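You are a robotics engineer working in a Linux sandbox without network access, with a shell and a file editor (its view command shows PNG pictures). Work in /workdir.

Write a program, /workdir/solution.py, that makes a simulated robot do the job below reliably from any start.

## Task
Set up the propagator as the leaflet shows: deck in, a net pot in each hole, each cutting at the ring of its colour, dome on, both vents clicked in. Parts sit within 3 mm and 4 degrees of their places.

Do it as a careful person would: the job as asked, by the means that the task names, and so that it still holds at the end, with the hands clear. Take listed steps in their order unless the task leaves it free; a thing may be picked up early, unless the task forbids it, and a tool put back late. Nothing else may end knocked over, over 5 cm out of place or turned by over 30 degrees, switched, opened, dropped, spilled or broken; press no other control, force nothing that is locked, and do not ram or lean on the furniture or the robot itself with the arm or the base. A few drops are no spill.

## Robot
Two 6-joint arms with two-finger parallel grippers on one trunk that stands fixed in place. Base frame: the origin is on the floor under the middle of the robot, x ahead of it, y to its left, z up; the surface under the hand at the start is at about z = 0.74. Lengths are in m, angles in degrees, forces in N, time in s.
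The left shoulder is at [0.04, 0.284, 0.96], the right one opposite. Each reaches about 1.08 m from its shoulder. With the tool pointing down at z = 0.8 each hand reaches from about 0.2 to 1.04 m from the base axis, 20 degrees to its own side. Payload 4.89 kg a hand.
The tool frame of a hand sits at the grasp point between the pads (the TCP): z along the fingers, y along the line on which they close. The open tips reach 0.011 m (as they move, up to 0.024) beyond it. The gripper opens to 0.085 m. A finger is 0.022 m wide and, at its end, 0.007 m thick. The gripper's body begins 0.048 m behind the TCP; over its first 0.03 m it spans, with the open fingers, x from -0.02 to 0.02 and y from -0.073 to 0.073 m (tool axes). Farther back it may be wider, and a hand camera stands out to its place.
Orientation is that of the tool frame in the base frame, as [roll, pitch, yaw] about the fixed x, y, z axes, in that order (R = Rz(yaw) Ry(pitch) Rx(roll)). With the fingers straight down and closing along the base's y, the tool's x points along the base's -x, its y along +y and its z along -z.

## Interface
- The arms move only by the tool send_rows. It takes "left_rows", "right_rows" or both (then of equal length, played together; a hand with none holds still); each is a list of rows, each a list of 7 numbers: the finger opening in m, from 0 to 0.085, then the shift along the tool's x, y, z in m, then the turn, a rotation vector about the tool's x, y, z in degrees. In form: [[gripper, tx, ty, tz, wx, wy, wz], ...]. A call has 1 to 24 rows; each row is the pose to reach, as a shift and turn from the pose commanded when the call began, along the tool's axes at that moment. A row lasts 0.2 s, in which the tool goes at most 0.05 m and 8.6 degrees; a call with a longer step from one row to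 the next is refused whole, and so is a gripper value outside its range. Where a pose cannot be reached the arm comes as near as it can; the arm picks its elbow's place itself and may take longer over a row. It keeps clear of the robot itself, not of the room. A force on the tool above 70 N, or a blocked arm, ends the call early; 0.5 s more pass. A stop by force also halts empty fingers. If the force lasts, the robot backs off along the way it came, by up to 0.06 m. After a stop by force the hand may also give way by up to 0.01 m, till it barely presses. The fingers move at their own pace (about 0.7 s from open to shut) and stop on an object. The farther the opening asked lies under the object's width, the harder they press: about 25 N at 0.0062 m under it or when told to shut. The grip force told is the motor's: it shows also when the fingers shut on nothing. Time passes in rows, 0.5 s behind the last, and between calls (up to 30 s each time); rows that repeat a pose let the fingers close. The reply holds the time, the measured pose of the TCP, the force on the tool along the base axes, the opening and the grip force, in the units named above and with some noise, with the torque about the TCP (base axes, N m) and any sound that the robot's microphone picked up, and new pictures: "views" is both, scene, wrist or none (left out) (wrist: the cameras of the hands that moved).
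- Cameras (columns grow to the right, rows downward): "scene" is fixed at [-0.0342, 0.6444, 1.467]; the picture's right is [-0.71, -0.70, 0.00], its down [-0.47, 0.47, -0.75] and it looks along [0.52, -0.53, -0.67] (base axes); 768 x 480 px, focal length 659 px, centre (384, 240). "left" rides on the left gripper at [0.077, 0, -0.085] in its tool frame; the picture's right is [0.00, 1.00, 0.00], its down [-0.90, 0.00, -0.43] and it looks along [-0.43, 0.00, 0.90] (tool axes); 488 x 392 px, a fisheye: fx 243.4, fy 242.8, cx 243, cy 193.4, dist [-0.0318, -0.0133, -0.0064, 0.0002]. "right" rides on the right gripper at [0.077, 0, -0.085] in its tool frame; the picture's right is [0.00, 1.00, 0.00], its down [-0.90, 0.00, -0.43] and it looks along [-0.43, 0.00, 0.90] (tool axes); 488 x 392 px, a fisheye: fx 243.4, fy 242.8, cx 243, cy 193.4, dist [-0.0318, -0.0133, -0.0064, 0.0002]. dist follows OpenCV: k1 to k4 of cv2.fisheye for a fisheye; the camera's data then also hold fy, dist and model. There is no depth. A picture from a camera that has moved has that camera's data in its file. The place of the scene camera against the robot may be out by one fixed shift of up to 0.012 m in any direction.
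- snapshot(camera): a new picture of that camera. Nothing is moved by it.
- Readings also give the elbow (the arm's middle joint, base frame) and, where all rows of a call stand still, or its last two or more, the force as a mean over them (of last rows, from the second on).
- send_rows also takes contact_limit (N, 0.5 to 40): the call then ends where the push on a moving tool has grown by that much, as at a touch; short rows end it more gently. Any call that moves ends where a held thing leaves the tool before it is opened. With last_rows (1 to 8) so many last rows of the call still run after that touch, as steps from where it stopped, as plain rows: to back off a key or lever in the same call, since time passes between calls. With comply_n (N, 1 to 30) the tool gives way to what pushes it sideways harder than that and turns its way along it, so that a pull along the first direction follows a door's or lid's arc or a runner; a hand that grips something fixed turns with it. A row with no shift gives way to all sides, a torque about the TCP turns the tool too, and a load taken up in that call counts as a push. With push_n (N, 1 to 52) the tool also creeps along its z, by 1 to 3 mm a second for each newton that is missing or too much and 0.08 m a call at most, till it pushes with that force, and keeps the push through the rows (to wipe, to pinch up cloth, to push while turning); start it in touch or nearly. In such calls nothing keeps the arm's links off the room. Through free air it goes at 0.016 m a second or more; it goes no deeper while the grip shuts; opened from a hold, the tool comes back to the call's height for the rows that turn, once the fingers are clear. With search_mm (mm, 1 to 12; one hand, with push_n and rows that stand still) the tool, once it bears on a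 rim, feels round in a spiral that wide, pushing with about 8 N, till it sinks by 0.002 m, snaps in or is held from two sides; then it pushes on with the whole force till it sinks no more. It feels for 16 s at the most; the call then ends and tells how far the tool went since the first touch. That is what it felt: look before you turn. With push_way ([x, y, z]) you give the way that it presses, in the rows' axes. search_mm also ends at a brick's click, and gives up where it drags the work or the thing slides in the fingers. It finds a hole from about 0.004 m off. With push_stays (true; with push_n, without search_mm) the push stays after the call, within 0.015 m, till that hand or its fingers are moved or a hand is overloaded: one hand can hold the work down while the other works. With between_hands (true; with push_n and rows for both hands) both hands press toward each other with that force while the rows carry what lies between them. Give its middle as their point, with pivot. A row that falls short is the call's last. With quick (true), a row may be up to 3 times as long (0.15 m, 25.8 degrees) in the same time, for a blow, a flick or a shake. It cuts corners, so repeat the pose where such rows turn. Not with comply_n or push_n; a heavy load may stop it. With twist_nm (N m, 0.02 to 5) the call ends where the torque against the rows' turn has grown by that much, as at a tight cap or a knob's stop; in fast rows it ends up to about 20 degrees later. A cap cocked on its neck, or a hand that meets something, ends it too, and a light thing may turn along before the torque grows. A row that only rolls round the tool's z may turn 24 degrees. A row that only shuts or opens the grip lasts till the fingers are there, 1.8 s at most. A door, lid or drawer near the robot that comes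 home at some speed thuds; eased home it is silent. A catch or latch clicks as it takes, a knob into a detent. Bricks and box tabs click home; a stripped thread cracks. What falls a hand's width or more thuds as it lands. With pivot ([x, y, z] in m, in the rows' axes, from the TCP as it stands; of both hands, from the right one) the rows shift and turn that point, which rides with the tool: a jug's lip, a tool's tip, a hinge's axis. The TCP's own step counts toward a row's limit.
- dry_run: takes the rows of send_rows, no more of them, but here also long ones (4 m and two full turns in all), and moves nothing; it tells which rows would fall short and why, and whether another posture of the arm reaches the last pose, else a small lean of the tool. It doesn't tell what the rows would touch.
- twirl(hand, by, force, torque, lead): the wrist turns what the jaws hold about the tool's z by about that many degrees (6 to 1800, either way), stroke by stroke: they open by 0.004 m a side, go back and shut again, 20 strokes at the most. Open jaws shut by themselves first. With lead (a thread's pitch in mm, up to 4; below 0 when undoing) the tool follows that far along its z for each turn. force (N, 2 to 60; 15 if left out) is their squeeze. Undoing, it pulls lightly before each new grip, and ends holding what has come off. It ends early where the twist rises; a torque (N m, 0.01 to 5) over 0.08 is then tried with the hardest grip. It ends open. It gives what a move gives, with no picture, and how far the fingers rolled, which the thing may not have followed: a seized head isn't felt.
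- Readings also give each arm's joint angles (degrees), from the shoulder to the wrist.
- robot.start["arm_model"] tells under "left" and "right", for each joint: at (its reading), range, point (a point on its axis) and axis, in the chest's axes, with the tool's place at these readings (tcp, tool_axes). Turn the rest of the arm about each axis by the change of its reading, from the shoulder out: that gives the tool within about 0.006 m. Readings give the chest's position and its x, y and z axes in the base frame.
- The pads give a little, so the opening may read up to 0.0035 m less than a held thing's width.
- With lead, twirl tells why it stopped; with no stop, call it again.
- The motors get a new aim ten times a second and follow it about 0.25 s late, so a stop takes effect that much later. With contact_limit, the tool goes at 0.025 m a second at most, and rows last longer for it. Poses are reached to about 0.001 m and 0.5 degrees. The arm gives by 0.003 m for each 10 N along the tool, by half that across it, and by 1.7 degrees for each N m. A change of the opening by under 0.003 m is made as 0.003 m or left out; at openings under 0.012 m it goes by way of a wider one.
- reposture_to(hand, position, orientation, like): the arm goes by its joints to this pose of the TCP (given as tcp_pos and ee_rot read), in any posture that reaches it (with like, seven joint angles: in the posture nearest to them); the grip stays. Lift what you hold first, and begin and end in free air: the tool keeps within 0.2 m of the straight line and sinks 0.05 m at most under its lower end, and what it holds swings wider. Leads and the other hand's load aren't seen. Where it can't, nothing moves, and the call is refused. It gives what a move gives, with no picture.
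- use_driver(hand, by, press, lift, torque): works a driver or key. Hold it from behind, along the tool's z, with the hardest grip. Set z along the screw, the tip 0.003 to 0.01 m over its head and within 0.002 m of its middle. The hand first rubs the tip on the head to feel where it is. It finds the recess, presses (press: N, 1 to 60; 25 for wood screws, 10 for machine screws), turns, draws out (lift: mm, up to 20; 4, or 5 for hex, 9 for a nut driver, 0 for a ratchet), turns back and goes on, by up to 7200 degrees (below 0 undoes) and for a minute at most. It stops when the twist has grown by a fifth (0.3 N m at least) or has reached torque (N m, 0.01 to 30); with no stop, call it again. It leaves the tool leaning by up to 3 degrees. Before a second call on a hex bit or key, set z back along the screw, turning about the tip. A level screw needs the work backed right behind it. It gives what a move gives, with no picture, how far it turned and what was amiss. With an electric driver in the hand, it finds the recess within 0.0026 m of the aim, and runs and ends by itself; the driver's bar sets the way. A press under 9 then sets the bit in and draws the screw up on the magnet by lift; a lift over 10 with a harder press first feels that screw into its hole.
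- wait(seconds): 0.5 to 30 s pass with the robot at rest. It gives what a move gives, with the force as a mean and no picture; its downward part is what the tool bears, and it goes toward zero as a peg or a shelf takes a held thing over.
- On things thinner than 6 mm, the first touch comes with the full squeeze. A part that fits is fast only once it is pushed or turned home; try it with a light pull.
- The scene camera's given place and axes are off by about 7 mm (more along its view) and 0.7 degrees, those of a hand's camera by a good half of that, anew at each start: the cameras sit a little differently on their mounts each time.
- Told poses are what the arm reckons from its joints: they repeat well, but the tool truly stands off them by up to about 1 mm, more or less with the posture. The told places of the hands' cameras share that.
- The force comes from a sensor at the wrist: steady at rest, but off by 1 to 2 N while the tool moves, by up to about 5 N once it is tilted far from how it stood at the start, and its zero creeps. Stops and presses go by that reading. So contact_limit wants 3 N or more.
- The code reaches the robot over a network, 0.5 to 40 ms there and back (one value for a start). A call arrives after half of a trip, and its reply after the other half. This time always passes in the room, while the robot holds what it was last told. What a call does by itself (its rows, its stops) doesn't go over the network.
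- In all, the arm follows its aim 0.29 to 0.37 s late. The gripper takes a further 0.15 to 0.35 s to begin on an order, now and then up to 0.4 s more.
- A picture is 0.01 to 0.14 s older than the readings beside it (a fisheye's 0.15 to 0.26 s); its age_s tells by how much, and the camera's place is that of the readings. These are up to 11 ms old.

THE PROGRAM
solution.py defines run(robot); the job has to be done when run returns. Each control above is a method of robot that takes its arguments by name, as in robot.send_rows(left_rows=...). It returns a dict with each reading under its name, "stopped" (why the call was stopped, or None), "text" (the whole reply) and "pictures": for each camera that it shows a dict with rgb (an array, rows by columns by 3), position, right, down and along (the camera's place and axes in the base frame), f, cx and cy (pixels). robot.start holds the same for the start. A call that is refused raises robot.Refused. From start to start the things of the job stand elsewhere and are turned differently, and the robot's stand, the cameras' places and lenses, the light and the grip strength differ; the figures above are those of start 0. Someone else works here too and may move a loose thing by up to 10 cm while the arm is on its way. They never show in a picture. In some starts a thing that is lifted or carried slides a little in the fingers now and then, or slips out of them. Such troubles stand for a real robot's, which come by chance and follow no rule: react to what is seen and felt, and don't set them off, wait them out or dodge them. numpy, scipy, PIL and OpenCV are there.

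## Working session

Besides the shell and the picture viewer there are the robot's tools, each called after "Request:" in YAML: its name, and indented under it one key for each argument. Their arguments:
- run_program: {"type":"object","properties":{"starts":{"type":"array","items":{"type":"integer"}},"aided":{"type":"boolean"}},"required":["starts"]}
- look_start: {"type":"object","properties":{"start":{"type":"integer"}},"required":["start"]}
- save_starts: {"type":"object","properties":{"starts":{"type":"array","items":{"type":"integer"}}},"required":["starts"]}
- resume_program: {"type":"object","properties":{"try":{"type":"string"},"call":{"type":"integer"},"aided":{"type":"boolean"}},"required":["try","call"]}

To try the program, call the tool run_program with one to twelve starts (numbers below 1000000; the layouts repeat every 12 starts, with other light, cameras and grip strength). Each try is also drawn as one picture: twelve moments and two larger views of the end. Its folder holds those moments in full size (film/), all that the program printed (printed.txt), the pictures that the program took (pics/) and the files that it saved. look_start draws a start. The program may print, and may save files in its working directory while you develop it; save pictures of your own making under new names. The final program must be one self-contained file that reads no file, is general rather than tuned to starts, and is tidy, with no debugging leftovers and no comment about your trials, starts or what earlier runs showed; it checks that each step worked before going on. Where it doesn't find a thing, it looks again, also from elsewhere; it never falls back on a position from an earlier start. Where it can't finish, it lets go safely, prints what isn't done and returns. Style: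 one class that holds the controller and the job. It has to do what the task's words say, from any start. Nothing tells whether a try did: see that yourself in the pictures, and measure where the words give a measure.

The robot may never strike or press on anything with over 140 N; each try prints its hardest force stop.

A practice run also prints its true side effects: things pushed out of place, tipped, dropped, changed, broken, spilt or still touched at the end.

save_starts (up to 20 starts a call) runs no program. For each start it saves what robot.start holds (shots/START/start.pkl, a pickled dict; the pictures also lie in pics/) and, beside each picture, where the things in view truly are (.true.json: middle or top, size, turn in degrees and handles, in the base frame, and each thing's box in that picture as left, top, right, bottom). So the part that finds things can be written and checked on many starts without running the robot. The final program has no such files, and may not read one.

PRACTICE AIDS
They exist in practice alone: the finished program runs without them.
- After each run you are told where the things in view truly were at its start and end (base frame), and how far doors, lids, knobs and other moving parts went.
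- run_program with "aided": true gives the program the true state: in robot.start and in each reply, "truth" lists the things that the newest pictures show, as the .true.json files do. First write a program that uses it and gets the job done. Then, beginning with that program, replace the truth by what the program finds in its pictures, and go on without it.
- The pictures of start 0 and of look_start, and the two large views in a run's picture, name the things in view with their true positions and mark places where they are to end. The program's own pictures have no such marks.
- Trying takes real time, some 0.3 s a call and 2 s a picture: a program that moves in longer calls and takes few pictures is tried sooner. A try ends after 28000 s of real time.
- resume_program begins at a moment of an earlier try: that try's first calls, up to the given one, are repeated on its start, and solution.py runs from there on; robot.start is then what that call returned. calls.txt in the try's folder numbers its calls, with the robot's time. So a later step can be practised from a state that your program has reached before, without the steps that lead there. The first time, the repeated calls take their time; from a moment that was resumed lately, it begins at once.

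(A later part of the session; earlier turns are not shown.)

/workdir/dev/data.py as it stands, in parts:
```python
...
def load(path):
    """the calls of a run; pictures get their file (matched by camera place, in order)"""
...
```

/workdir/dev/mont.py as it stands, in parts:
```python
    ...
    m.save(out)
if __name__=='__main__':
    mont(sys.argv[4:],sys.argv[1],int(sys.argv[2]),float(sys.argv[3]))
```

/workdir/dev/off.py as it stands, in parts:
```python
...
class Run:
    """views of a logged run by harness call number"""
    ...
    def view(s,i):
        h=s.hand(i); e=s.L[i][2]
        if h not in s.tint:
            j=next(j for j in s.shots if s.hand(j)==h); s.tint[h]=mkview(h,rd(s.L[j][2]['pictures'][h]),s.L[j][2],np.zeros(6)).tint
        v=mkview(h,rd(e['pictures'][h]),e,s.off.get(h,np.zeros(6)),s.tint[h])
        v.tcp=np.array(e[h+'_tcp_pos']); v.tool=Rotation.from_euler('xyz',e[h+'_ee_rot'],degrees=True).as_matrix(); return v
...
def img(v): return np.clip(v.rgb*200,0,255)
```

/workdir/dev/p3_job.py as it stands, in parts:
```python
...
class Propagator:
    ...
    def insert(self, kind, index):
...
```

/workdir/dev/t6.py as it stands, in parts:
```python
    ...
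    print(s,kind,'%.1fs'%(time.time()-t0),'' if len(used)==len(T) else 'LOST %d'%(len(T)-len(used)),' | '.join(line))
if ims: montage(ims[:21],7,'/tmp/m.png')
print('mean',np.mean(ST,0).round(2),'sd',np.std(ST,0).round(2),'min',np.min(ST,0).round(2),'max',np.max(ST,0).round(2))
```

```bash
cd /workdir; grep -v '  fit\|^        <\|sits(\|follow\|way_in\|survey' runs/016_start53/dbg.txt | cut -c1-200 > /tmp/a.txt; grep -n -B4 -A32 'left the tool; ' /tmp/a.txt | head -48; echo ...;  grep -n -A16 'DROPPED pot' /tmp/a.txt; echo ...; grep -n -B3 -A18 'fill cutting 0' /tmp/a.txt | head -36
```

```text
6-  [25] locate(deck) = <deck [646.1, -375.5, 749.3] y90.0 l0.0 s0.99 err[1.1, -0.5, 0.8] t0> 
7-  [41] locate(base) = <base [633.1, -52.7, 749.3] y94.8 l0.0 s0.94 err[1.1, -0.7, 0.8] t0> 
8-  [41 79s] > right pick <deck [646.1, -375.5, 749.3] y90.0 l0.0 s0.99 err[1.1, -0.5, 0.8] t0> R[-90.0, 0.0, -0.0]
9-    [47] lower() = True [646.1, -375.8, 782.9] f[0.2, -0.2, 0.4] t[0.0, 0.05, 0.02]
10:      [49] STOPPED  4 (right hand): the held thing left the tool; the commanded  [ 0.646  -0.3754  0.8131] [-0.1 -0.6 -0.4]
11:  [49] !! pick: stopped in row 4 (right hand): the held thing left the tool; the commanded pose is now the measured one
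12:[49] !! put_in_base: stopped in row 4 (right hand): the held thing left the tool; the commanded pose is now the measured one
13-[49 98s] > right recover 
14-[52 102s] > right put_in_base deck
15-  [56] locate(deck) = <deck [647.5, -375.8, 749.3] y89.9 l0.0 s0.99 err[1.5, -0.8, 0.8] t0> 
16-  [72] locate(base) = <base [633.1, -52.6, 749.3] y94.8 l0.0 s0.94 err[1.1, -0.6, 0.8] t0> 
17-  [72 140s] > right pick <deck [647.5, -375.8, 749.3] y89.9 l0.0 s0.99 err[1.5, -0.8, 0.8] t0> R[-90.1, 0.0, -0.0]
18-  [75] !! pick: the deck is not where it was
19-[75] !! put_in_base: the deck is not where it was
20-[75 151s] > right recover 
21-[78 154s] > right put_in_base deck
22-  [86] locate(deck) = <deck [612.7, -417.2, 749.2] y91.2 l0.0 s0.99 err[0.7, -1.2, 0.7] t0> 
23-  [102] locate(base) = <base [633.2, -52.6, 749.3] y94.8 l0.0 s0.94 err[1.2, -0.6, 0.8] t0> 
24-  [102 199s] > right pick <deck [612.7, -417.2, 749.2] y91.2 l0.0 s0.99 err[0.7, -1.2, 0.7] t0> R[-88.8, 0.0, 0.0]
25-    [108] lower() = True [612.8, -417.3, 783.1] f[0.2, -0.6, 0.0] t[0.06, 0.03, 0.01]
26-  [110] pick() = None held <deck [0.1, -0.0, 34.0] y0.0 l179.9 s0.99> w5.9 -> <deck [612.5, -417.0, 779.0] y91.3 l0.2 s0.99 err[0.5, -1.0, -0.5] t0>
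27-[113] DROPPED deck at [ 0.619 -0.308  0.896]
28-[113] !! put_in_base: the held thing left the tool (practice)
29-[113 222s] > right recover 
30-[116 225s] > right put_in_base deck
31-  [124] locate(deck) = <deck [615.9, -392.5, 749.3] y88.7 l0.0 s0.99 err[0.9, -0.5, 0.8] t0> 
32-  [140] locate(base) = <base [633.2, -52.6, 749.3] y94.8 l0.0 s0.95 err[1.2, -0.6, 0.8] t0> 
33-  [140 270s] > right pick <deck [615.9, -392.5, 749.3] y88.7 l0.0 s0.99 err[0.9, -0.5, 0.8] t0> R[-91.3, 0.0, 0.0]
34-    [146] lower() = True [616.0, -392.6, 783.2] f[-0.3, -0.4, 0.2] t[0.03, -0.04, 0.01]
35-  [148] pick() = None held <deck [-0.4, 0.0, 34.2] y-0.0 l179.7 s1.00> w5.9 -> <deck [616.2, -392.9, 779.0] y88.4 l0.1 s1.00 err[0.3, -0.9, -0.5] t0>
36-  [151] check_hold() = view held <deck [-0.4, 1.0, 34.1] y0.0 l179.8 s1.00> w5.9 -> <deck [634.2, -52.6, 860.9] y94.9 l0.4 s1.00 err[1.2, -0.5, 0.4] t0>
37-  [154] lower() = True [632.3, -52.4, 825.5] f[-0.2, 0.0, -0.6] t[-0.04, -0.01, 0.02]
38-  [155] check_hold() = view held <deck [-0.7, 0.7, 34.3] y-0.0 l179.7 s1.00> w5.9 -> <deck [633.2, -52.8, 791.2] y94.4 l0.2 s1.00 err[1.2, -0.8, -0.3] t0>
39-  [157] release() = <deck [633.2, -52.8, 791.2] y94.4 l0.2 s1.00 err[1.2, -0.8, 0.7] t0> 
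40-  [162] locate(deck) = <deck [633.0, -52.6, 791.2] y94.5 l0.0 s0.99 err[1.0, -0.6, 0.7] t0> 
41-[162 312s] > right fill pot 0
42-    [175] calibrate() = <deck [633.4, -51.8, 791.6] y94.6 l0.2 s0.98 err[1.3, 0.2, 1.1] t0> off [1.5, -2.7, 3.0, -0.0, -3.3, 0.2] board 0.7493
43-  [193] locate(dome) = <dome [687.3, 185.4, 749.3] y83.3 l0.0 s0.81 err[1.3, 0.4, 0.3] t0> 
44-  [193 370s] > left pick <pot [564.3, 95.5, 749.3] y3.6 l0.0 s0.95 err[2.3, 0.5, 0.8] t0> R[50.0, -0.0, 0.0]
...
61:[237] DROPPED pot at [ 0.643 -0.046  0.887]
62-[237] !! fill: the held thing left the tool (practice)
63-[237 450s] > left recover 
64-[240 453s] > left fill pot 2
65-  [272] inspect() = None [<pot [431.2, 276.2, 749.3] y3.2 l0.0 s0.95 err[1.2, 0.2, 0.8] t0>]
66-      [276] locate(deck) = <deck [633.2, -51.7, 791.3] y94.6 l0.0 s0.97 err[1.2, 0.3, 0.8] t0> 
67-    [282] review() = [view view view] [('pot', 0), ('pot', 1), ('pot', 3)]
68-  [282] search_top(deck pot) = None <marbled [485.7, -175.9, 749.3] y1.8 l0.0 s0.79 err[0.7, -0.9, 0.3] t0> <marbled [486.1, -367.3, 749.3] y-2.5 l0.0 s0.76 err[1.1, -0.3, 0.3] t0> <lime [556.9, -278.
69-  [282 523s] > left right <pot [587.4, -122.8, 823.1] y177.9 l147.9 s0.54>
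70-    [282 523s] > left pick <pot [587.4, -122.8, 823.1] y177.9 l147.9 s0.54> R[25.1, 37.5, -0.0]
71-      [288] STOPPED  5 (left hand): the force on the tool changed by as much as w [ 0.6137 -0.1099  0.8181] [ 0.6 -1.3  1.3]
72-      [288] lower() = False [613.7, -109.9, 818.1] f[0.6, -1.3, 1.3] t[0.2, 0.0, -0.14]
73-    [288] !! pick: the hand is stopped above the pot
74-  [288] !! right: the hand is stopped above the pot
75-[288] !! fill: the hand is stopped above the pot
76-[288 534s] > left recover 
77-[291 538s] > left fill pot 2
...
95-  [361] check_hold() = view held <pot [0.3, -0.1, 51.8] y114.0 l179.9 s0.69> w40.5 -> <pot [606.5, -113.7, 833.7] y106.1 l0.4 s0.69 err[0.5, -0.6, 0.2] t0>
96-  [364] lower() = True [606.8, -113.7, 819.4] f[-0.2, -0.4, 0.2] t[0.04, 0.05, 0.01]
97-  [366] release() = <pot [606.5, -114.1, 767.6] y105.6 l0.4 s0.69 err[0.5, -1.0, 8.1] t0> 
98:[367 673s] > left fill cutting 0
99-      [372] locate(deck) = <deck [634.2, -50.6, 791.3] y95.1 l0.0 s0.94 err[1.2, 0.4, 0.8] t0> 
100-    [378] review() = [view view view] [('pot', 0), ('pot', 1), ('pot', 2), ('pot', 3), ('pot', 4), ('pot', 5)]
101-  [378] search_top(deck cutting) = None <marbled [486.0, -176.4, 749.3] y5.4 l0.0 s0.76 err[1.0, -1.4, 0.3] t0> <marbled [486.2, -368.0, 749.3] y0.7 l0.0 s0.74 err[1.2, -1.0, 0.3] t0> <lime [557.0, -2
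102-    [382] locate(dome) = <dome [687.2, 185.5, 749.3] y83.2 l0.0 s0.85 err[1.2, 0.5, 0.3] t0> 
103-  [388] search_top(dome cutting) = None <marbled [486.0, -176.4, 749.3] y5.4 l0.0 s0.76 err[1.0, -1.4, 0.3] t0> <marbled [486.2, -368.0, 749.3] y0.7 l0.0 s0.74 err[1.2, -1.0, 0.3] t0> <lime [557.0, -2
104-  [429 773s] > right right <lime [556.8, -278.7, 760.4] y-147.2 l85.2 s0.79 err[0.8, 0.7, -0.2] t85>
105-    [429 773s] > right pick <lime [556.8, -278.7, 760.4] y-147.2 l85.2 s0.79 err[0.8, 0.7, -0.2] t85> R[-63.6, -7.5, 0.0]
106-      [434] STOPPED  1 (right hand): the force on the tool changed by as much as  [ 0.5372 -0.2398  0.819 ] [ 0.  -0.3  0.2]
107-      [434] lower() = False [537.2, -239.8, 819.0] f[0.0, -0.3, 0.2] t[0.03, -0.06, 0.01]
108-    [434] !! pick: the hand is stopped above the cutting
109-  [434] !! right: the hand is stopped above the cutting
110-[434] !! fill: the hand is stopped above the cutting
111-[434 785s] > right recover 
112:[437 788s] > right fill cutting 0
113-  [463 831s] > right right <lime [557.0, -279.4, 759.0] y-142.0 l82.1 s0.87 err[0.9, -0.3, 1.1] t85>
114-    [463 831s] > right pick <lime [557.0, -279.4, 759.0] y-142.0 l82.1 s0.87 err[0.9, -0.3, 1.1] t85> R[116.5, 15.0, -0.0]
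115-      [465] STOPPED  2 (right hand): the force on the tool changed by as much as  [ 0.537  -0.2386  0.8618] [ 0.1 -0.6  0.2]
116-    [465] !! pick: stopped in row 2 (right hand): the force on the tool changed by as much as was asked; the commanded pose now lies on the row's line, as far along as the tool got
117-  [465] !! right: stopped in row 2 (right hand): the force on the tool changed by as much as was asked; the commanded pose now lies on the row's line, as far along as the tool got
118-[465] !! fill: stopped in row 2 (right hand): the force on the tool changed by as much as was asked; the commanded pose now lies on the row's line, as far along as the tool got
119-[465 838s] > right recover 
120:[468 841s] > right fill cutting 0
121-  [494 885s] > right right <lime [556.9, -279.3, 759.6] y-143.5 l82.9 s0.86 err[0.9, -0.1, 1.1] t85>
122-    [494 885s] > right pick <lime [556.9, -279.3, 759.6] y-143.5 l82.9 s0.86 err[0.9, -0.1, 1.1] t85> R[116.5, 15.0, 0.0]
123-      [496] STOPPED  2 (right hand): the force on the tool changed by as much as  [ 0.5365 -0.2383  0.8538] [-0.2 -0.3 -0.5]
124-    [496] !! pick: stopped in row 2 (right hand): the force on the tool changed by as much as was asked; the commanded pose now lies on the row's line, as far along as the tool got
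125-  [496] !! right: stopped in row 2 (right hand): the force on the tool changed by as much as was asked; the commanded pose now lies on the row's line, as far along as the tool got
126-[496] !! fill: stopped in row 2 (right hand): the force on the tool changed by as much as was asked; the commanded pose now lies on the row's line, as far along as the tool got
127-[496 892s] > right recover 
128:[499 895s] > right fill cutting 0
129-  [531] inspect() = None [<purple [554.4, -222.1, 749.3] y66.0 l0.0 s0.83 err[1.4, -0.1, 0.3] t0>]
130-      [535] locate(deck) = <deck [633.6, -51.5, 791.2] y94.9 l0.0 s0.93 err[0.6, -0.5, 0.7] t0> 
```

```bash
cd /workdir; f(){ grep -v '  fit\|^        <\|sits(\|follow\|way_in\|survey\|review\|search_top\|!! fill\|!! right\|> .* recover' runs/$1/dbg.txt | cut -c1-190; }; f 016_start49 > /tmp/a.txt; grep -n -B3 -A1 'stopped above the pot' /tmp/a.txt; echo; grep -n -B9 -A9 'stopped above the board' /tmp/a.txt; f 016_start52 > /tmp/b.txt; echo; grep -n -B7 -A6 'stopped above the board' /tmp/b.txt
```

```text
62-    [241 438s] > left pick <pot [386.5, 155.4, 762.8] y177.8 l79.9 s0.89 err[-0.9, 0.8, -0.8] t80> R[16.7, -30.0, 0.0]
63-      [248] STOPPED  7 (left hand): the force on the tool changed by as much as w [0.3439 0.1424 0.7891] [ 0.2 -0.2  0.6]
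64-      [248] lower() = False [343.9, 142.4, 789.1] f[0.2, -0.2, 0.6] t[0.03, -0.03, 0.04]
65:    [248] !! pick: the hand is stopped above the pot
66-[251 455s] > left fill pot 5
--
68-    [276 495s] > right pick <pot [386.5, 155.6, 762.7] y-163.1 l79.8 s0.93 err[-0.9, 1.1, -0.8] t80> R[16.7, -7.5, -0.0]
69-      [282] STOPPED  8 (right hand): the force on the tool changed by as much as  [0.3508 0.145  0.7876] [-0.6 -0.1 -0.3]
70-      [282] lower() = False [350.8, 145.0, 787.6] f[-0.6, -0.1, -0.3] t[0.02, -0.15, 0.01]
71:    [282] !! pick: the hand is stopped above the pot
72-[285 515s] > right fill pot 5
```

```bash
cd /workdir; f(){ grep -v '  fit\|^        <\|follow\|way_in\|survey\|review\|!! fill\|!! right\|> .* recover' runs/$1/dbg.txt | cut -c1-190; }; f 016_start50 > /tmp/a.txt; grep -A60 'DROPPED vent' /tmp/a.txt
```

```text
[503] DROPPED vent at [0.638 0.097 0.959]
[505 912s] > right fill vent 1
    [535] locate(dome) = <dome [640.2, 38.5, 796.8] y89.7 l0.0 s0.83 err[1.2, -0.5, 0.8] t0> 
  [541] search_top(dome vent) = None <vent [617.0, 94.4, 892.0] y0.1 l0.2 s0.88>
  [541 968s] > left pick <vent [617.0, 94.4, 892.0] y0.1 l0.2 s0.88> R[-60.0, -0.0, 0.0]
    [546] lower() = True [618.1, 93.1, 926.1] f[0.0, 0.1, 0.7] t[-0.01, 0.01, 0.01]
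  [548] pick() = None held <vent [-0.5, -0.1, 34.1] y120.2 l179.7 s0.96> w32.0 -> <vent [618.5, 92.3, 922.0] y0.1 l0.2 s0.96>
  [550] check_hold() = view held <vent [-0.5, -0.1, 34.1] y120.2 l179.7 s0.87> w32.0 -> <vent [640.1, 96.8, 924.4] y119.5 l0.3 s0.87>
      [553] STOPPED  9 (left hand): the force on the tool changed by as much as w [0.639  0.0968 0.9261] [-0.2 -0.2  0.9]
    [553] lower() = True [639.0, 96.8, 926.1] f[-0.2, -0.2, 0.9] t[0.02, -0.05, 0.01]
      [554] STOPPED  12 (left hand): the force on the tool changed by as much as  [0.6395 0.0974 0.9242] [0.1 0.8 0.7]
  [556] !! click: the vent does not click
    [561] lower() = True [617.8, 92.6, 925.1] f[0.0, -0.1, 0.4] t[0.02, -0.01, 0.01]
    [563] release() = <vent [618.1, 92.1, 891.0] y-0.2 l0.3 s0.87> 
  [563] put_back() = <vent [618.1, 92.1, 891.0] y-0.2 l0.3 s0.87> 
[565 1015s] > left fill vent 1
    [596] locate(dome) = <dome [638.4, 38.1, 796.8] y89.9 l0.0 s0.79 err[-0.6, -0.9, 0.8] t0> 
  [602] search_top(dome vent) = None <vent [611.9, 98.7, 893.6] y-0.0 l1.2 s0.92>
  [602 1071s] > right pick <vent [611.9, 98.7, 893.6] y-0.0 l1.2 s0.92> R[-60.0, -0.0, 0.0]
    [607] lower() = True [613.7, 97.6, 927.3] f[-0.4, 1.5, 0.2] t[-0.2, -0.06, 0.02]
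  [609] pick() = None held <vent [0.3, -0.0, 33.6] y119.8 l179.2 s0.85> w31.7 -> <vent [613.0, 98.0, 924.0] y-0.0 l1.2 s0.85>
  [611] check_hold() = view held <vent [0.3, -0.0, 33.6] y119.8 l179.2 s0.96> w31.7 -> <vent [638.4, 96.3, 924.8] y120.4 l0.4 s0.96>
      [614] STOPPED  9 (right hand): the force on the tool changed by as much as  [0.6374 0.0962 0.9275] [-0.5  0.5  0.7]
    [614] lower() = False [637.4, 96.2, 927.5] f[-0.5, 0.5, 0.7] t[-0.04, -0.07, 0.03]
      [615] STOPPED  2 (right hand): it sank and bears again, or is held from two [0.6403 0.0977 0.92  ] [0.2 0.7 1.5]
      [615] heard snap [0.6403 0.0977 0.92  ] [0.2 0.7 1.5]
  [615] click() = None [640.3, 97.7, 920.0]
  [617] release() = <vent [640.4, 98.0, 886.4] y120.2 l0.2 s0.96> 
  [621] locate(dome) = <dome [639.2, 38.1, 796.8] y90.1 l0.0 s0.76 err[-0.8, -0.9, 0.8] t0> 
  [627] sits(vent 0) = True 
  [627] sits(vent 1) = True 
[627] check() = None 
END calls 628 sim 1122 s real 1641 s
```

```bash
cd /workdir; f(){ grep -v '  fit\|^        <\|sits(\|follow\|way_in\|survey\|review\|search_top\|!! fill\|> .* recover' runs/$1/dbg.txt | cut -c1-190; }; f 016_start49 > /tmp/a.txt; grep -B7 -A8 'stopped above the board' /tmp/a.txt; f 016_start52 > /tmp/b.txt; echo; grep -B7 -A6 'stopped above the board' /tmp/b.txt; grep -B12 'stopped above the pot' /tmp/a.txt | head -14
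```

```text
  [424 770s] > left right <lime [342.9, 462.4, 761.6] y-141.5 l92.0 s0.87 err[0.5, -1.7, -5.2] t85>
    [424 770s] > left pick <lime [342.9, 462.4, 761.6] y-141.5 l92.0 s0.87 err[0.5, -1.7, -5.2] t85> R[-54.0, 37.5, 0.0]
      [430] lower() = True [374.0, 419.3, 772.9] f[2.0, -0.3, 0.6] t[-0.03, 0.2, 0.13]
    [432] pick() = None held <lime [34.0, 0.3, 41.4] y-53.9 l125.2 s0.68> w30.5 -> <lime [343.2, 461.8, 790.7] y-141.4 l92.4 s0.68 err[1.4, -3.5, -5.5] t85>
    [435] check_hold() = view held <lime [34.0, 0.3, 41.4] y-53.9 l125.2 s0.70> w30.5 -> <lime [343.1, 462.1, 850.6] y-141.3 l92.4 s0.70 err[1.4, -3.1, -5.6] t85>
      [439] STOPPED  8 (left hand): the force on the tool changed by as much as w [0.473  0.4721 0.8054] [-1.   0.2 -1. ]
    [439] lower() = False [473.0, 472.1, 805.4] f[-1.0, 0.2, -1.0] t[-0.13, -0.27, -0.02]
  [439] !! right: the cutting is stopped above the board
    [443] lower() = True [374.4, 418.7, 774.0] f[1.8, -0.4, 3.5] t[-0.07, 0.23, 0.16]
    [445] release() = <lime [343.8, 461.0, 762.0] y-141.0 l92.5 s0.70 err[0.2, -4.1, -5.3] t85> 
  [445] put_back() = <lime [343.8, 461.0, 762.0] y-141.0 l92.5 s0.70 err[0.2, -4.1, -5.3] t85> 
[447 817s] > left fill cutting 0
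  [473 862s] > left right <lime [343.0, 462.4, 757.2] y-154.8 l82.5 s0.89 err[-1.0, -2.5, -1.0] t85>
    [473 862s] > left pick <lime [343.0, 462.4, 757.2] y-154.8 l82.5 s0.89 err[-1.0, -2.5, -1.0] t85> R[-54.4, 30.0, 0.0]
      [479] lower() = True [372.4, 422.3, 777.5] f[0.8, -0.2, 0.5] t[-0.04, 0.1, 0.03]
    [481] pick() = None held <lime [31.2, -0.1, 43.9] y-46.4 l132.4 s0.75> w30.5 -> <lime [343.4, 461.8, 786.1] y-160.5 l77.8 s0.75 err[0.4, -2.2, 1.1] t85>
--
  [515 940s] > right right <lime [393.9, -339.6, 751.2] y169.8 l86.2 s0.89 err[-0.2, -0.2, -1.3] t85>
    [515 940s] > right pick <lime [393.9, -339.6, 751.2] y169.8 l86.2 s0.89 err[-0.2, -0.2, -1.3] t85> R[73.1, -30.0, 0.0]
      [521] lower() = True [379.8, -387.4, 768.3] f[-1.2, -1.0, -1.2] t[0.18, -0.21, -0.07]
    [523] pick() = None held <lime [-34.2, -0.4, 40.9] y43.6 l126.6 s0.92> w30.5 -> <lime [394.8, -339.3, 780.1] y173.9 l83.5 s0.92 err[0.4, 0.4, -0.1] t85>
    [526] check_hold() = view held <lime [-34.2, -0.4, 40.9] y43.6 l126.6 s0.70> w30.5 -> <lime [394.7, -339.3, 841.1] y173.9 l83.5 s0.70 err[0.3, 0.4, -0.1] t85>
      [529] STOPPED  1 (right hand): the held thing left the tool; the commanded  [ 0.5711 -0.1663  0.884 ] [-0.4  1.  -2.5]
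    [529] lower() = False [571.1, -166.3, 884.0] f[-0.4, 1.0, -2.5] t[0.07, 0.25, 0.06]
  [529] !! right: the cutting is stopped above the board
[532 968s] > right fill cutting 1
  [558 1010s] > right right <lime [575.9, -152.8, 762.6] y89.1 l93.7 s1.00 err[1.4, 1.3, -5.7] t85>
    [558 1010s] > right pick <lime [575.9, -152.8, 762.6] y89.1 l93.7 s1.00 err[1.4, 1.3, -5.7] t85> R[-6.5, 15.0, 0.0]
      [564] lower() = True [621.2, -159.2, 775.0] f[-1.1, 0.4, -0.9] t[-0.04, -0.09, 0.02]
    [566] pick() = None held <lime [41.4, 0.8, 23.0] y105.6 l99.8 s0.67> w30.0 -> <lime [575.8, -153.2, 793.7] y90.4 l95.3 s0.67 err[1.1, -0.1, -6.1] t85>
    [569] check_hold() = view held <lime [41.4, 0.8, 23.0] y105.6 l99.8 s0.48> w30.0 -> <lime [575.0, -152.9, 854.9] y90.4 l95.3 s0.48 err[1.3, 0.2, -6.9] t85>
      [572] STOPPED  9 (right hand): the force on the tool changed by as much as  [ 0.5782 -0.2847  0.7836] [-1.5 -0.4 -0.6]
    [572] lower() = True [578.2, -284.7, 783.6] f[-1.5, -0.4, -0.6] t[0.07, -0.21, 0.0]

      [382] locate(deck) = <deck [590.0, -10.0, 791.3] y90.2 l0.0 s0.87 err[-1.0, -0.0, 0.8] t0> 
  [388 688s] > left right <lime [529.3, -80.0, 805.5] y-13.9 l78.8 s0.82 err[-0.7, -0.5, 3.6] t88>
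    [388 688s] > left pick <lime [529.3, -80.0, 805.5] y-13.9 l78.8 s0.82 err[-0.7, -0.5, 3.6] t88> R[82.1, 45.0, 0.0]
      [394] lower() = True [535.1, -27.0, 826.4] f[-1.7, -0.3, 1.2] t[0.14, -0.27, 0.12]
    [396] pick() = None held <lime [22.2, -1.2, 52.5] y-65.8 l147.2 s0.89> w30.4 -> <lime [528.4, -79.4, 834.4] y-13.0 l77.9 s0.89 err[0.1, 1.2, -0.7] t87>
    [399] check_hold() = view held <lime [22.2, -1.2, 52.5] y-65.8 l147.2 s0.87> w30.4 -> <lime [528.7, -79.4, 845.1] y-12.9 l77.9 s0.87 err[0.3, 1.2, -1.0] t87>
    [403] lower() = False [401.7, 336.3, 831.5] f[0.4, 1.3, 1.2] t[-0.25, 0.15, -0.11]
  [403] !! right: the cutting is stopped above the board
      [407] STOPPED  9 (left hand): the force on the tool changed by as much as w [ 0.5354 -0.0265  0.8292] [-2.1 -0.4  0.3]
    [407] lower() = True [535.4, -26.5, 829.2] f[-2.1, -0.4, 0.3] t[0.1, -0.28, 0.12]
    [409] release() = <lime [529.2, -79.1, 808.1] y-12.6 l78.1 s0.87 err[-2.3, 0.4, 6.8] t88> 
  [409] put_back() = <lime [529.2, -79.1, 808.1] y-12.6 l78.1 s0.87 err[-2.3, 0.4, 6.8] t88> 
[411 732s] > left fill cutting 1
      [440] locate(deck) = <deck [592.2, -9.3, 791.4] y90.3 l0.0 s0.87 err[0.2, 0.7, 0.9] t0> 
[224 406s] > left fill pot 4
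  [224 406s] > left pick <pot [479.2, 493.6, 749.3] y-0.2 l0.0 s0.97 err[-0.8, -1.4, 0.8] t0> R[-60.0, -0.0, 0.0]
    [230] lower() = True [480.1, 493.9, 800.3] f[0.3, 0.6, 0.4] t[-0.09, 0.06, 0.01]
  [232] pick() = None held <pot [0.7, 0.2, 51.5] y120.4 l179.7 s0.99> w42.1 -> <pot [479.2, 494.6, 778.3] y-0.5 l0.0 s0.99 err[0.2, -0.4, -0.2] t0>
  [235] check_hold() = view held <pot [0.7, 0.2, 51.5] y120.4 l179.7 s0.88> w41.3 -> <pot [573.2, 29.6, 882.3] y20.0 l0.5 s0.88 err[-0.9, -0.5, -0.2] t1>
  [238] lower() = True [572.0, 28.0, 818.4] f[0.1, 0.3, 1.7] t[-0.07, 0.02, -0.02]
  [240] release() = <pot [571.6, 28.7, 766.9] y19.5 l0.4 s0.88 err[-1.5, -0.4, 7.4] t0> 
[241 438s] > left fill pot 5
  [241 438s] > left right <pot [386.5, 155.4, 762.8] y177.8 l79.9 s0.89 err[-0.9, 0.8, -0.8] t80>
    [241 438s] > left pick <pot [386.5, 155.4, 762.8] y177.8 l79.9 s0.89 err[-0.9, 0.8, -0.8] t80> R[16.7, -30.0, 0.0]
      [248] STOPPED  7 (left hand): the force on the tool changed by as much as w [0.3439 0.1424 0.7891] [ 0.2 -0.2  0.6]
      [248] lower() = False [343.9, 142.4, 789.1] f[0.2, -0.2, 0.6] t[0.03, -0.03, 0.04]
    [248] !! pick: the hand is stopped above the pot
  [248] !! right: the hand is stopped above the pot
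```

```bash
cd /workdir/dev; cat off.py job.py calls.py
```

```text
"""offline loader: execs the parts"""
import pickle, sys, time
from data import *
exec(''.join(open('/workdir/dev/'+f).read() for f in ('p1_geom.py','p2a_parts.py','p2b_sight.py')))
np.set_printoptions(linewidth=220,suppress=True)
GRID=np.stack([*np.meshgrid(np.linspace(.42,.66,25),np.linspace(-.4,.4,80)),np.full((80,25),.745)],-1)
def mkview(hand,pic,e,off,tint=None):
    v=new_view(pic); mount(v,off)
    p=np.array(e[hand+'_tcp_pos']); R=Rotation.from_euler('xyz',e[hand+'_ee_rot'],degrees=True).as_matrix()
    for box in hand_corners(e[hand+'_gripper_width'])[:16]: hide(v,box@R.T+p)
    v.tint=board_tint(v,GRID) if tint is None else tint
    balance(v,v.tint); v.raw=pic['rgb']; return v
def overlay(v,parts,scale=3,half=40,centre=None,reach=2):
    c=project(v,placed(parts[0],SHAPES[parts[0].kind].middle*UP)) if centre is None else np.array(centre,float)
    M=np.array([[scale,0,scale*(half-c[0])],[0,scale,scale*(half-c[1])]])
    im=cv2.warpAffine(np.clip(v.rgb*200*(0.6+0.4*v.seen[...,None]),0,255).astype(np.uint8),M,(int(2*half*scale),)*2,flags=cv2.INTER_CUBIC)
    def dot(u,col):
        u=M[:,:2]@u+M[:,2]; cv2.circle(im,(int(u[0]*16),int(u[1]*16)),14,col,-1,cv2.LINE_AA,4)
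    for part in parts:
        P,n,o=edges(v,part,reach); uv=project(v,placed(part,P))
        for u,a,b in zip(uv,n,o): dot(u,(0,255,0) if abs(b)<0.9 else (255,0,0))
        if part.kind=='cutting':
            for u in project(v,placed(part,LEAVES)): dot(u,(0,200,255))
    return im
def nomview(hand,pic,off,width=.085,tint=None):
    C=np.array([pic['right'],pic['down'],pic['along']]).T; N=np.array([[0,1,0],[-.9,0,-.433],[-.433,0,.9]]).T
    u,_,vt=np.linalg.svd(C@N.T); R=u@vt; p=np.array(pic['position'])-R@[.077,0,-.085]
    e={hand+'_tcp_pos':p,hand+'_ee_rot':Rotation.from_matrix(R).as_euler('xyz',degrees=True),hand+'_gripper_width':width}
    return mkview(hand,rd(pic),e,off,tint)
import re
class Run:
    """views of a logged run by harness call number"""
    def __init__(s,name):
        s.L=load(name); s.dir=glob.glob('/workdir/runs/'+name+'*')[0]; s.off={}; s.tint={}
        for m in re.finditer(r'\[(\d+)\] calibrate\(\).* off \[(.*)\] board (\S+)',open(s.dir+'/dbg.txt').read()):
            n=int(m[1]); h=list(s.L[n][2]['pictures'])[0]; s.off[h]=np.array(eval(m[2]))/1000; s.board=float(m[3])
        s.shots=[i for i,(n,k,e) in enumerate(s.L) if n=='send_rows' and e.get('pictures')]
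    def hand(s,i): return list(s.L[i][2]['pictures'])[0]
    def view(s,i):
        h=s.hand(i); e=s.L[i][2]
        if h not in s.tint:
            j=next(j for j in s.shots if s.hand(j)==h); s.tint[h]=mkview(h,rd(s.L[j][2]['pictures'][h]),s.L[j][2],np.zeros(6)).tint
        v=mkview(h,rd(e['pictures'][h]),e,s.off.get(h,np.zeros(6)),s.tint[h])
        v.tcp=np.array(e[h+'_tcp_pos']); v.tool=Rotation.from_euler('xyz',e[h+'_ee_rot'],degrees=True).as_matrix(); return v
    def views(s,a,b): return [s.view(i) for i in s.shots if a<=i<=b]
    def truth(s,i,word=''): 
        while not s.L[i][2].get('truth'): i-=1
        return [t for t in s.L[i][2]['truth'] if word in t['name']]
def img(v): return np.clip(v.rgb*200,0,255)
from off import *
exec(open('/workdir/dev/p3_job.py').read())
class Fake:
    Refused=RuntimeError
    def __init__(s,st): s.start=st
def mk(r,hand):
    c=Propagator(Fake(r.L[0][2])); c.hand=hand; c.board=r.board; return c
import sys,numpy as np
from data import load
L=load(sys.argv[1]); np.set_printoptions(precision=1,suppress=True,linewidth=200)
for i in range(int(sys.argv[2]),int(sys.argv[3])+1):
    n,k,e=L[i]; h='left' if 'left_rows' in k else 'right'; rows=k.get(h+'_rows',[[0]*7])
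    print(i,h[0],len(rows),np.array(rows[-1])*[1e3,1e3,1e3,1e3,1,1,1],{a:b for a,b in k.items() if 'rows' not in a} or '','->',np.array(e[h+'_tcp_pos'])*1e3,np.array(e[h+'_ee_rot']),'f',np.array(e[h+'_wrist_force']),np.round(e[h+'_torque'],2).tolist(),'j',np.round(e[h+'_joint angles']).astype(int) if len(sys.argv)>4 else '',(e['stopped'] or '')[:22])
```

```bash
cd /workdir/dev; python calls.py 016_start52 400 404 j; python - <<'E'
from data import load
L=load('016_start52')
for i in (402,403): print(L[i][2].get('stopped'), {k:v for k,v in L[i][2].items() if 'short' in k or 'note' in k})
print(L[403][2].keys())
E
python calls.py 016_start49 436 440 j;  python calls.py 016_start49 246 249 j
```

```text
400 l 1 [ 22.   20.4   0.1 -20.3   0.    0.   -0. ]  -> [534.6 -26.7 895.4] [179.6 -45.2 -97.6] f [-2.3 -0.3  0.1] [0.04, -0.31, 0.14] j [ 16  26   0 111 144  45 101] 
401 l 13 [  22.  -241.3  181.6 -241.4   -5.8  -72.3   55.8]  -> [401.3 335.4 895.3] [-179.9   32.8 -149.9] f [0.2 1.  0.4] [-0.17, 0.02, -0.1] j [  4  -9   0 156 175 108  30] 
402 l 2 [22.  39.7  0.7 62.9 -0.   0.1  0.1] {'contact_limit': 4} -> [401.7 336.2 832.5] [-179.9   32.9 -149.9] f [0.3 1.3 1.3] [-0.25, 0.14, -0.11] j [  4  12   0 159 199 108  29] 
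403 l 14 [22.  15.   0.2 23.1 -0.   0.2  0.1] {'contact_limit': 4} -> [401.7 336.3 831.5] [-179.9   32.9 -149.9] f [0.4 1.3 1.2] [-0.25, 0.15, -0.11] j [  4  12   0 159 200 108  29] 
404 l 2 [ 22.  -34.5  -0.1 -53.4   0.   -0.    0. ]  -> [400.8 336.4 895.4] [-179.9   32.8 -149.9] f [-0.2  0.3  0.2] [-0.1, -0.02, -0.08] j [  4  -9   0 156 175 108  29] 
None {}
None {}
dict_keys(['stopped', 'time_s', 'left_tcp_pos', 'left_ee_rot', 'left_wrist_force', 'left_torque', 'left_gripper_width', 'left_finger_force', 'left_joint angles', 'left_elbow', 'left hand out of reach, approached as far as the arm can', 'right_tcp_pos', 'right_ee_rot', 'right_wrist_force', 'right_torque', 'right_gripper_width', 'right_finger_force', 'right_joint angles', 'right_elbow', "left joints allow a turn about the tool's z of", 'chest position', 'chest axes', 'pictures'])
436 l 1 [ 22.   22.   -0.2 -28.6  -0.    0.    0. ]  -> [373.4 419.7 898.3] [-179.9  -37.3  125.9] f [ 1.8 -0.2 -0.5] [0.0, 0.22, 0.1] j [ -2   1   0 130 108 120 -50] 
437 l 13 [ 22.  -12.  111.1  -9.9  -4.2 -90.7 -26.5]  -> [472.5 472.3 898.8] [179.9  54.7 149.8] f [-1.4 -0.1 -2.7] [-0.14, -0.35, 0.02] j [-60  -5   0 156 151  35 -90] 
438 l 3 [22.  67.6 -0.  47.8 -0.1 -0.1 -0.1] {'contact_limit': 4} -> [472.9 472.1 815.9] [179.8  54.8 149.7] f [-1.1 -0.3 -2. ] [-0.09, -0.26, 0.05] j [-60  24   0 159 183  35 -90] 
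439 l 8 [22.  13.3 -0.   8.8 -0.  -0.  -0.2] {'contact_limit': 4} -> [473.  472.1 805.4] [-179.3   54.9  150.9] f [-1.   0.2 -1. ] [-0.13, -0.27, -0.02] j [-60  29   0 159 188  35 -90] stopped in row 8 (left
440 l 3 [ 22.  -76.7  -0.7 -53.9   0.   -0.    0. ]  -> [472.4 471.4 899. ] [-179.3   54.9  150.9] f [-0.9 -0.2 -2.8] [-0.13, -0.31, 0.03] j [-60  -5   0 156 152  35 -90] 
246 l 1 [60.   1.4  0.1 -0.8  0.4 -0.1 -0.2]  -> [343.1 142.3 822.4] [-179.9   30.  -163.1] f [ 0.1 -0.6 -0.5] [0.09, 0.0, 0.04] j [ 40  14   0 147 179 114  53] 
247 l 1 [60.  12.5  0.1 21.5 -0.   0.   0.2] {'contact_limit': 4} -> [342.5 142.6 798.2] [-180.    30.  -163.2] f [ 0.3 -0.8  0. ] [0.1, 0.08, 0.07] j [ 40  20   0 147 185 115  53] 
248 l 9 [60.   8.  -0.4 14.6  0.  -0.   0.1] {'contact_limit': 4} -> [343.9 142.4 789.1] [-179.9   30.  -163.1] f [ 0.2 -0.2  0.6] [0.03, -0.03, 0.04] j [ 40  22   0 147 187 114  52] stopped in row 7 (left
249 l 1 [66.5  0.   0.   0.   0.   0.   0. ]  -> [342.9 142.5 789.2] [-179.9   30.  -163.6] f [ 0.6 -0.4 -0.4] [0.06, 0.06, 0.05] j [ 40  22   0 147 188 114  52] 
```

```bash
cd /workdir/dev; cat > /tmp/m.py <<'E'
import sys; sys.path.insert(0,'/workdir/dev')
from job import *
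def mont(items,out,cols=3,scale=1.0):
    ims=[]
    for name,i in items:
        r=Run(name); i=max(j for j in r.shots if j<=i); im=np.ascontiguousarray(img(r.view(i)).astype(np.uint8))[:,20:468].copy()
        cv2.putText(im,'%s %d'%(name[-7:],i),(5,20),0,.6,(255,255,0),2); ims.append(im)
    while len(ims)%cols: ims.append(ims[0]*0)
    M=np.vstack([np.hstack(ims[k:k+cols]) for k in range(0,len(ims),cols)])
    cv2.imwrite(out,cv2.resize(M,None,fx=scale,fy=scale)[...,::-1])
if __name__=='__main__':
    mont([(a.split(':')[0],int(a.split(':')[1])) for a in sys.argv[1:]],'/tmp/m.png')
E
cp /tmp/m.py mm.py; python mm.py 016_start49:246 016_start49:280 016_start49:435 016_start53:433 016_start51:238 016_start53:282
```

```text
(no output)
```

View /tmp/m.png

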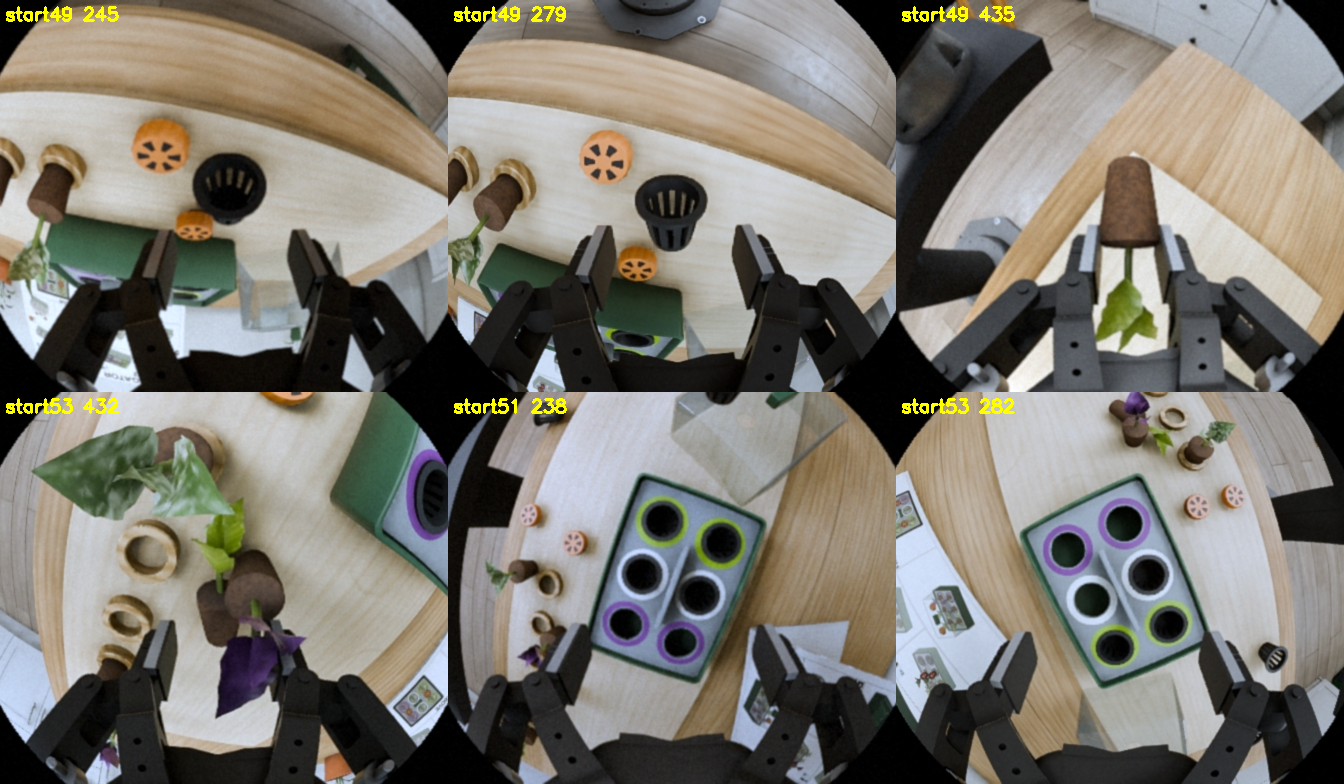

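```bash
cd /workdir/dev; python - <<'E'
from data import load
L=load('016_start52')
m=L[0][2]['arm_model']
for h in m: print(h, m[h]['at'], m[h]['range'])
e=L[403][2]
for k in e:
    if 'reach' in k or 'allow' in k: print(k,':',e[k])
from collections import Counter
import glob
C=Counter()
for r in ['016_start48','016_start49','016_start52','016_start53']:
    for n,k,e in load(r):
        for key in e: C[key]+=1
print([(k,v) for k,v in C.items() if v<3000])
E
```

```text
left [2.01, 12.85, 0.0, 97.12, 109.96, 89.98, 2.03] [[-170.0, 170.0], [-95.0, 112.0], [0.0, 0.0], [2.0, 164.0], [-66.0, 273.0], [-170.0, 170.0], [-175.0, 175.0]]
right [2.51, 16.7, 0.0, 80.88, 97.63, 90.0, 2.52] [[-170.0, 170.0], [-95.0, 112.0], [0.0, 0.0], [2.0, 164.0], [-66.0, 273.0], [-170.0, 170.0], [-175.0, 175.0]]
left hand out of reach, approached as far as the arm can : row 2 (row 2: the arm would meet the robot's body; short by 0.004 m and 0.0 degrees)
left joints allow a turn about the tool's z of : [200.0, 0.0]
[('truth', 1489), ('arm_model', 4), ("left joints allow a turn about the tool's z of", 1878), ("right joints allow a turn about the tool's z of", 2214), ('left_mean force', 1689), ('right_mean force', 1689), ('heard', 8), ('stopped in row 9 (left hand)', 4), ('stopped in row 4 (right hand)', 7), ('stopped in row 7 (left hand)', 1), ('stopped in row 8 (right hand)', 4), ('stopped in row 8 (left hand)', 4), ('stopped in row 1 (right hand)', 2), ('stopped in row 9 (right hand)', 3), ('stopped in row 4 (left hand)', 5), ('left hand out of reach, approached as far as the arm can', 2), ('stopped in row 10 (right hand)', 1), ('stopped in row 12 (right hand)', 1), ('stopped in row 5 (left hand)', 1), ('stopped in row 2 (right hand)', 7), ('stopped in row 3 (right hand)', 2)]
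```

```bash
cd /workdir/dev; python calls.py 016_start50 552 557; python calls.py 016_start50 613 616; cd ..; for s in 48 49 50 51 52 53; do grep -v '  fit\|^        <\|sits(\|follow\|way_in\|survey\|review\|search_top\|!! \|recover\|locate\|> .* fill' runs/016_start$s/dbg.txt | grep -A1 'DROPPED\|STOPPED.*left the tool' | cut -c1-150 | grep -v '^--'; done; ls shots | head -30; ls shots/0; cat dev/data.py
```

```text
552 l 1 [23.   0.   0.9 20.3 -0.  -0.1  0.2] {'contact_limit': 4} -> [639.1  96.7 939.5] [ 180.    -0.2 -119.8] f [-0.3 -0.2  0.5] [0.03, -0.04, 0.01] j  
553 l 9 [23.  -0.1 -0.2 16.4 -0.  -0.1  0.2] {'contact_limit': 4} -> [639.   96.8 926.1] [-180.     0.1 -120.2] f [-0.2 -0.2  0.9] [0.02, -0.05, 0.01] j  stopped in row 9 (left
554 l 13 [23.   0.   0.  12.   0.   0.2 -0.2] {'contact_limit': 16} -> [639.5  97.4 924.2] [-179.7    0.3 -120.2] f [0.1 0.8 0.7] [-0.09, 0.01, 0.02] j  stopped in row 12 (lef
555 l 13 [23.   0.1  0.1 12.  -0.3  0.4 -0.2] {'contact_limit': 22} -> [640.5  98.3 921.2] [-179.6   -0.2 -119.5] f [ 1.   5.7 19. ] [0.0, -0.15, 0.02] j  
556 l 13 [23.  -0.   0.1 12.  -0.4 -0.1  0.5] {'contact_limit': 28} -> [639.7  97.3 917.1] [-179.9   -0.2 -119.8] f [-3.5  5.  35.2] [0.04, 0.01, 0.15] j  
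557 l 2 [ 23.    0.1  -0.1 -42.2  -0.    0.    0. ]  -> [639.1  96.7 942.4] [ 179.4   -0.5 -120.1] f [-0.5 -0.2 -0.3] [0.02, -0.07, 0.0] j  
613 r 1 [23.   0.7  0.2 19.8 -0.1  0.2  0.2] {'contact_limit': 4} -> [638.3  95.7 939.4] [-179.9    1.  -120.3] f [0.2 0.9 0.1] [-0.11, 0.03, 0.02] j  
614 r 9 [23.   0.2  0.5 16.8 -0.1  0.2 -0.3] {'contact_limit': 4} -> [637.4  96.2 927.5] [-179.9    0.7 -120. ] f [-0.5  0.5  0.7] [-0.04, -0.07, 0.03] j  stopped in row 9 (righ
615 r 2 [23.  0.  0.  0.  0.  0.  0.] {'push_n': 16, 'search_mm': 5} -> [640.3  97.7 920. ] [ 179.8    1.  -120. ] f [0.2 0.7 1.5] [0.03, -0.01, 0.02] j  stopped in row 2 (righ
616 r 1 [41.  0.  0.  0.  0.  0.  0.]  -> [640.3  97.6 920. ] [ 179.8    1.  -120. ] f [ 0.1  0.4 -0.4] [-0.02, 0.02, 0.02] j  
[50] DROPPED deck at [ 0.592 -0.074  0.896]
[53 100s] > right put_in_base deck
[243] DROPPED pot at [0.493 0.089 0.885]
  [271 490s] > right pick <pot [465.7, 131.7, 749.6] y4.2 l0.0 s0.96 err[-2.3, -1.3, 1.1] t0> R[-50.0, -0.0, 0.0]
      [334] STOPPED  4 (right hand): the held thing left the tool; the commanded  [ 0.4393 -0.2643  0.9252] [ 0.9 -1.  -0.8]
      [334] heard thud [ 0.4393 -0.2643  0.9252] [ 0.9 -1.  -0.8]
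[113] DROPPED pot at [0.47  0.154 0.884]
  [142 258s] > left pick <pot [384.6, 286.3, 749.3] y-0.3 l0.0 s0.98 err[-0.4, 0.3, 0.8] t0> R[-40.0, -0.0, 0.0]
[363] DROPPED cutting at [0.515 0.092 0.926]
  [400 722s] > left right <lime [507.7, 80.7, 814.5] y-160.1 l86.7 s0.67 err[-0.5, 1.1, 2.5] t86>
      [529] STOPPED  1 (right hand): the held thing left the tool; the commanded  [ 0.5711 -0.1663  0.884 ] [-0.4  1.  -2.5]
    [529] lower() = False [571.1, -166.3, 884.0] f[-0.4, 1.0, -2.5] t[0.07, 0.25, 0.06]
[723] DROPPED dome at [0.548 0.152 1.009]
[726 1307s] > left put_in_base dome
[130] DROPPED pot at [0.621 0.095 0.888]
  [158 288s] > right pick <pot [546.6, 168.6, 749.8] y-3.2 l0.0 s0.92 err[-1.4, -1.4, 1.3] t0> R[80.0, -0.0, 0.0]
[281] DROPPED cutting at [ 0.642 -0.083  0.897]
  [310 562s] > right pick <lime [649.3, -122.4, 749.8] y-40.2 l0.0 s0.91 err[-0.7, -2.4, 0.8] t0> R[-35.2, -0.0, 0.0]
[503] DROPPED vent at [0.638 0.097 0.959]
  [541 968s] > left pick <vent [617.0, 94.4, 892.0] y0.1 l0.2 s0.88> R[-60.0, -0.0, 0.0]
      [47] STOPPED  4 (right hand): the held thing left the tool; the commanded  [ 0.5472 -0.2748  0.8131] [-0.2  0.3 -0.3]
[50 92s] > right put_in_base deck
[201] DROPPED pot at [0.535 0.106 0.916]
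  [238 425s] > right right <pot [555.2, -10.4, 825.9] y170.6 l147.1 s0.69 err[-7.2, -0.1, 30.5] t0>
[50] DROPPED deck at [ 0.594 -0.16   0.896]
[53 99s] > right put_in_base deck
[217] DROPPED pot at [ 0.556 -0.011  0.885]
  [246 443s] > left pick <pot [433.8, 335.2, 749.4] y5.4 l0.0 s0.84 err[-1.2, -0.8, 0.9] t0> R[-60.0, -0.0, 0.0]
[351] DROPPED cutting at [ 0.544 -0.026  0.926]
  [388 688s] > left right <lime [529.3, -80.0, 805.5] y-13.9 l78.8 s0.82 err[-0.7, -0.5, 3.6] t88>
      [599] STOPPED  8 (right hand): the held thing left the tool; the commanded  [ 0.5376 -0.1297  0.9006] [-1.6 -1.1 -0.6]
      [599] heard thud [ 0.5376 -0.1297  0.9006] [-1.6 -1.1 -0.6]
[674] DROPPED dome at [0.599 0.029 1.01 ]
[677 1197s] > left put_in_base dome
      [49] STOPPED  4 (right hand): the held thing left the tool; the commanded  [ 0.646  -0.3754  0.8131] [-0.1 -0.6 -0.4]
[52 102s] > right put_in_base deck
[113] DROPPED deck at [ 0.619 -0.308  0.896]
[116 225s] > right put_in_base deck
[237] DROPPED pot at [ 0.643 -0.046  0.887]
  [272] inspect() = None [<pot [431.2, 276.2, 749.3] y3.2 l0.0 s0.95 err[1.2, 0.2, 0.8] t0>]
0
1
10
11
2
3
4
5
6
7
8
9
pics
start.pkl
import pickle, cv2, json, glob, os, numpy as np
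def pics(run):
    """[(number, hand, picture dict)] from the pics folder"""
    out=[]
    for f in sorted(glob.glob(run+'/pics/*.json')):
        if f.endswith('.true.json'): continue
        b=os.path.basename(f)[:-5]; n,h=b.split('_')[:2]
        d=json.load(open(f)); d['file']=f[:-5]+'.png'; out.append((int(n),h,d))
    return sorted(out,key=lambda t:t[0])
def rd(d):
    if 'rgb' not in d: d['rgb']=cv2.imread(d['file'])[...,::-1].copy()
    return d
def load(path):
    """the calls of a run; pictures get their file (matched by camera place, in order)"""
    if not path.endswith('.pkl'): path=glob.glob('/workdir/runs/'+path+'*')[0]+'/log.pkl'
    out=[]; P=pics(os.path.dirname(path)); k=0
    with open(path,'rb') as f:
        while True:
            try: name,kw,e=pickle.load(f)
            except EOFError: break
            for c,p in e.get('pictures',{}).items():
                if 'rgb' in p: p['rgb']=cv2.imdecode(p['rgb'],1)
                else:
                    m=[j for j,(n,h,d) in enumerate(P) if h==c and np.allclose(d['position'],p['position'],atol=1e-6) and d.get('age_s')==p.get('age_s')]
                    m=[j for j in m if j>=k] or m
                    if m: p['file']=P[m[0]][2]['file']; k=m[0]
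            out.append((name,kw,e))
    return out
def montage(ims,cols,path,scale=1.0):
    ims=[np.asarray(i) for i in ims]; ims=[np.stack([i]*3,-1) if i.ndim==2 else i for i in ims]
    h=max(i.shape[0] for i in ims); w=max(i.shape[1] for i in ims); rows=(len(ims)+cols-1)//cols
    M=np.zeros((rows*h,cols*w,3),np.uint8)
    for k,i in enumerate(ims): M[k//cols*h:k//cols*h+i.shape[0],k%cols*w:k%cols*w+i.shape[1]]=np.clip(i,0,255)
    if scale!=1: M=cv2.resize(M,None,fx=scale,fy=scale,interpolation=cv2.INTER_AREA if scale<1 else cv2.INTER_CUBIC)
    cv2.imwrite(path,M[...,::-1])
```

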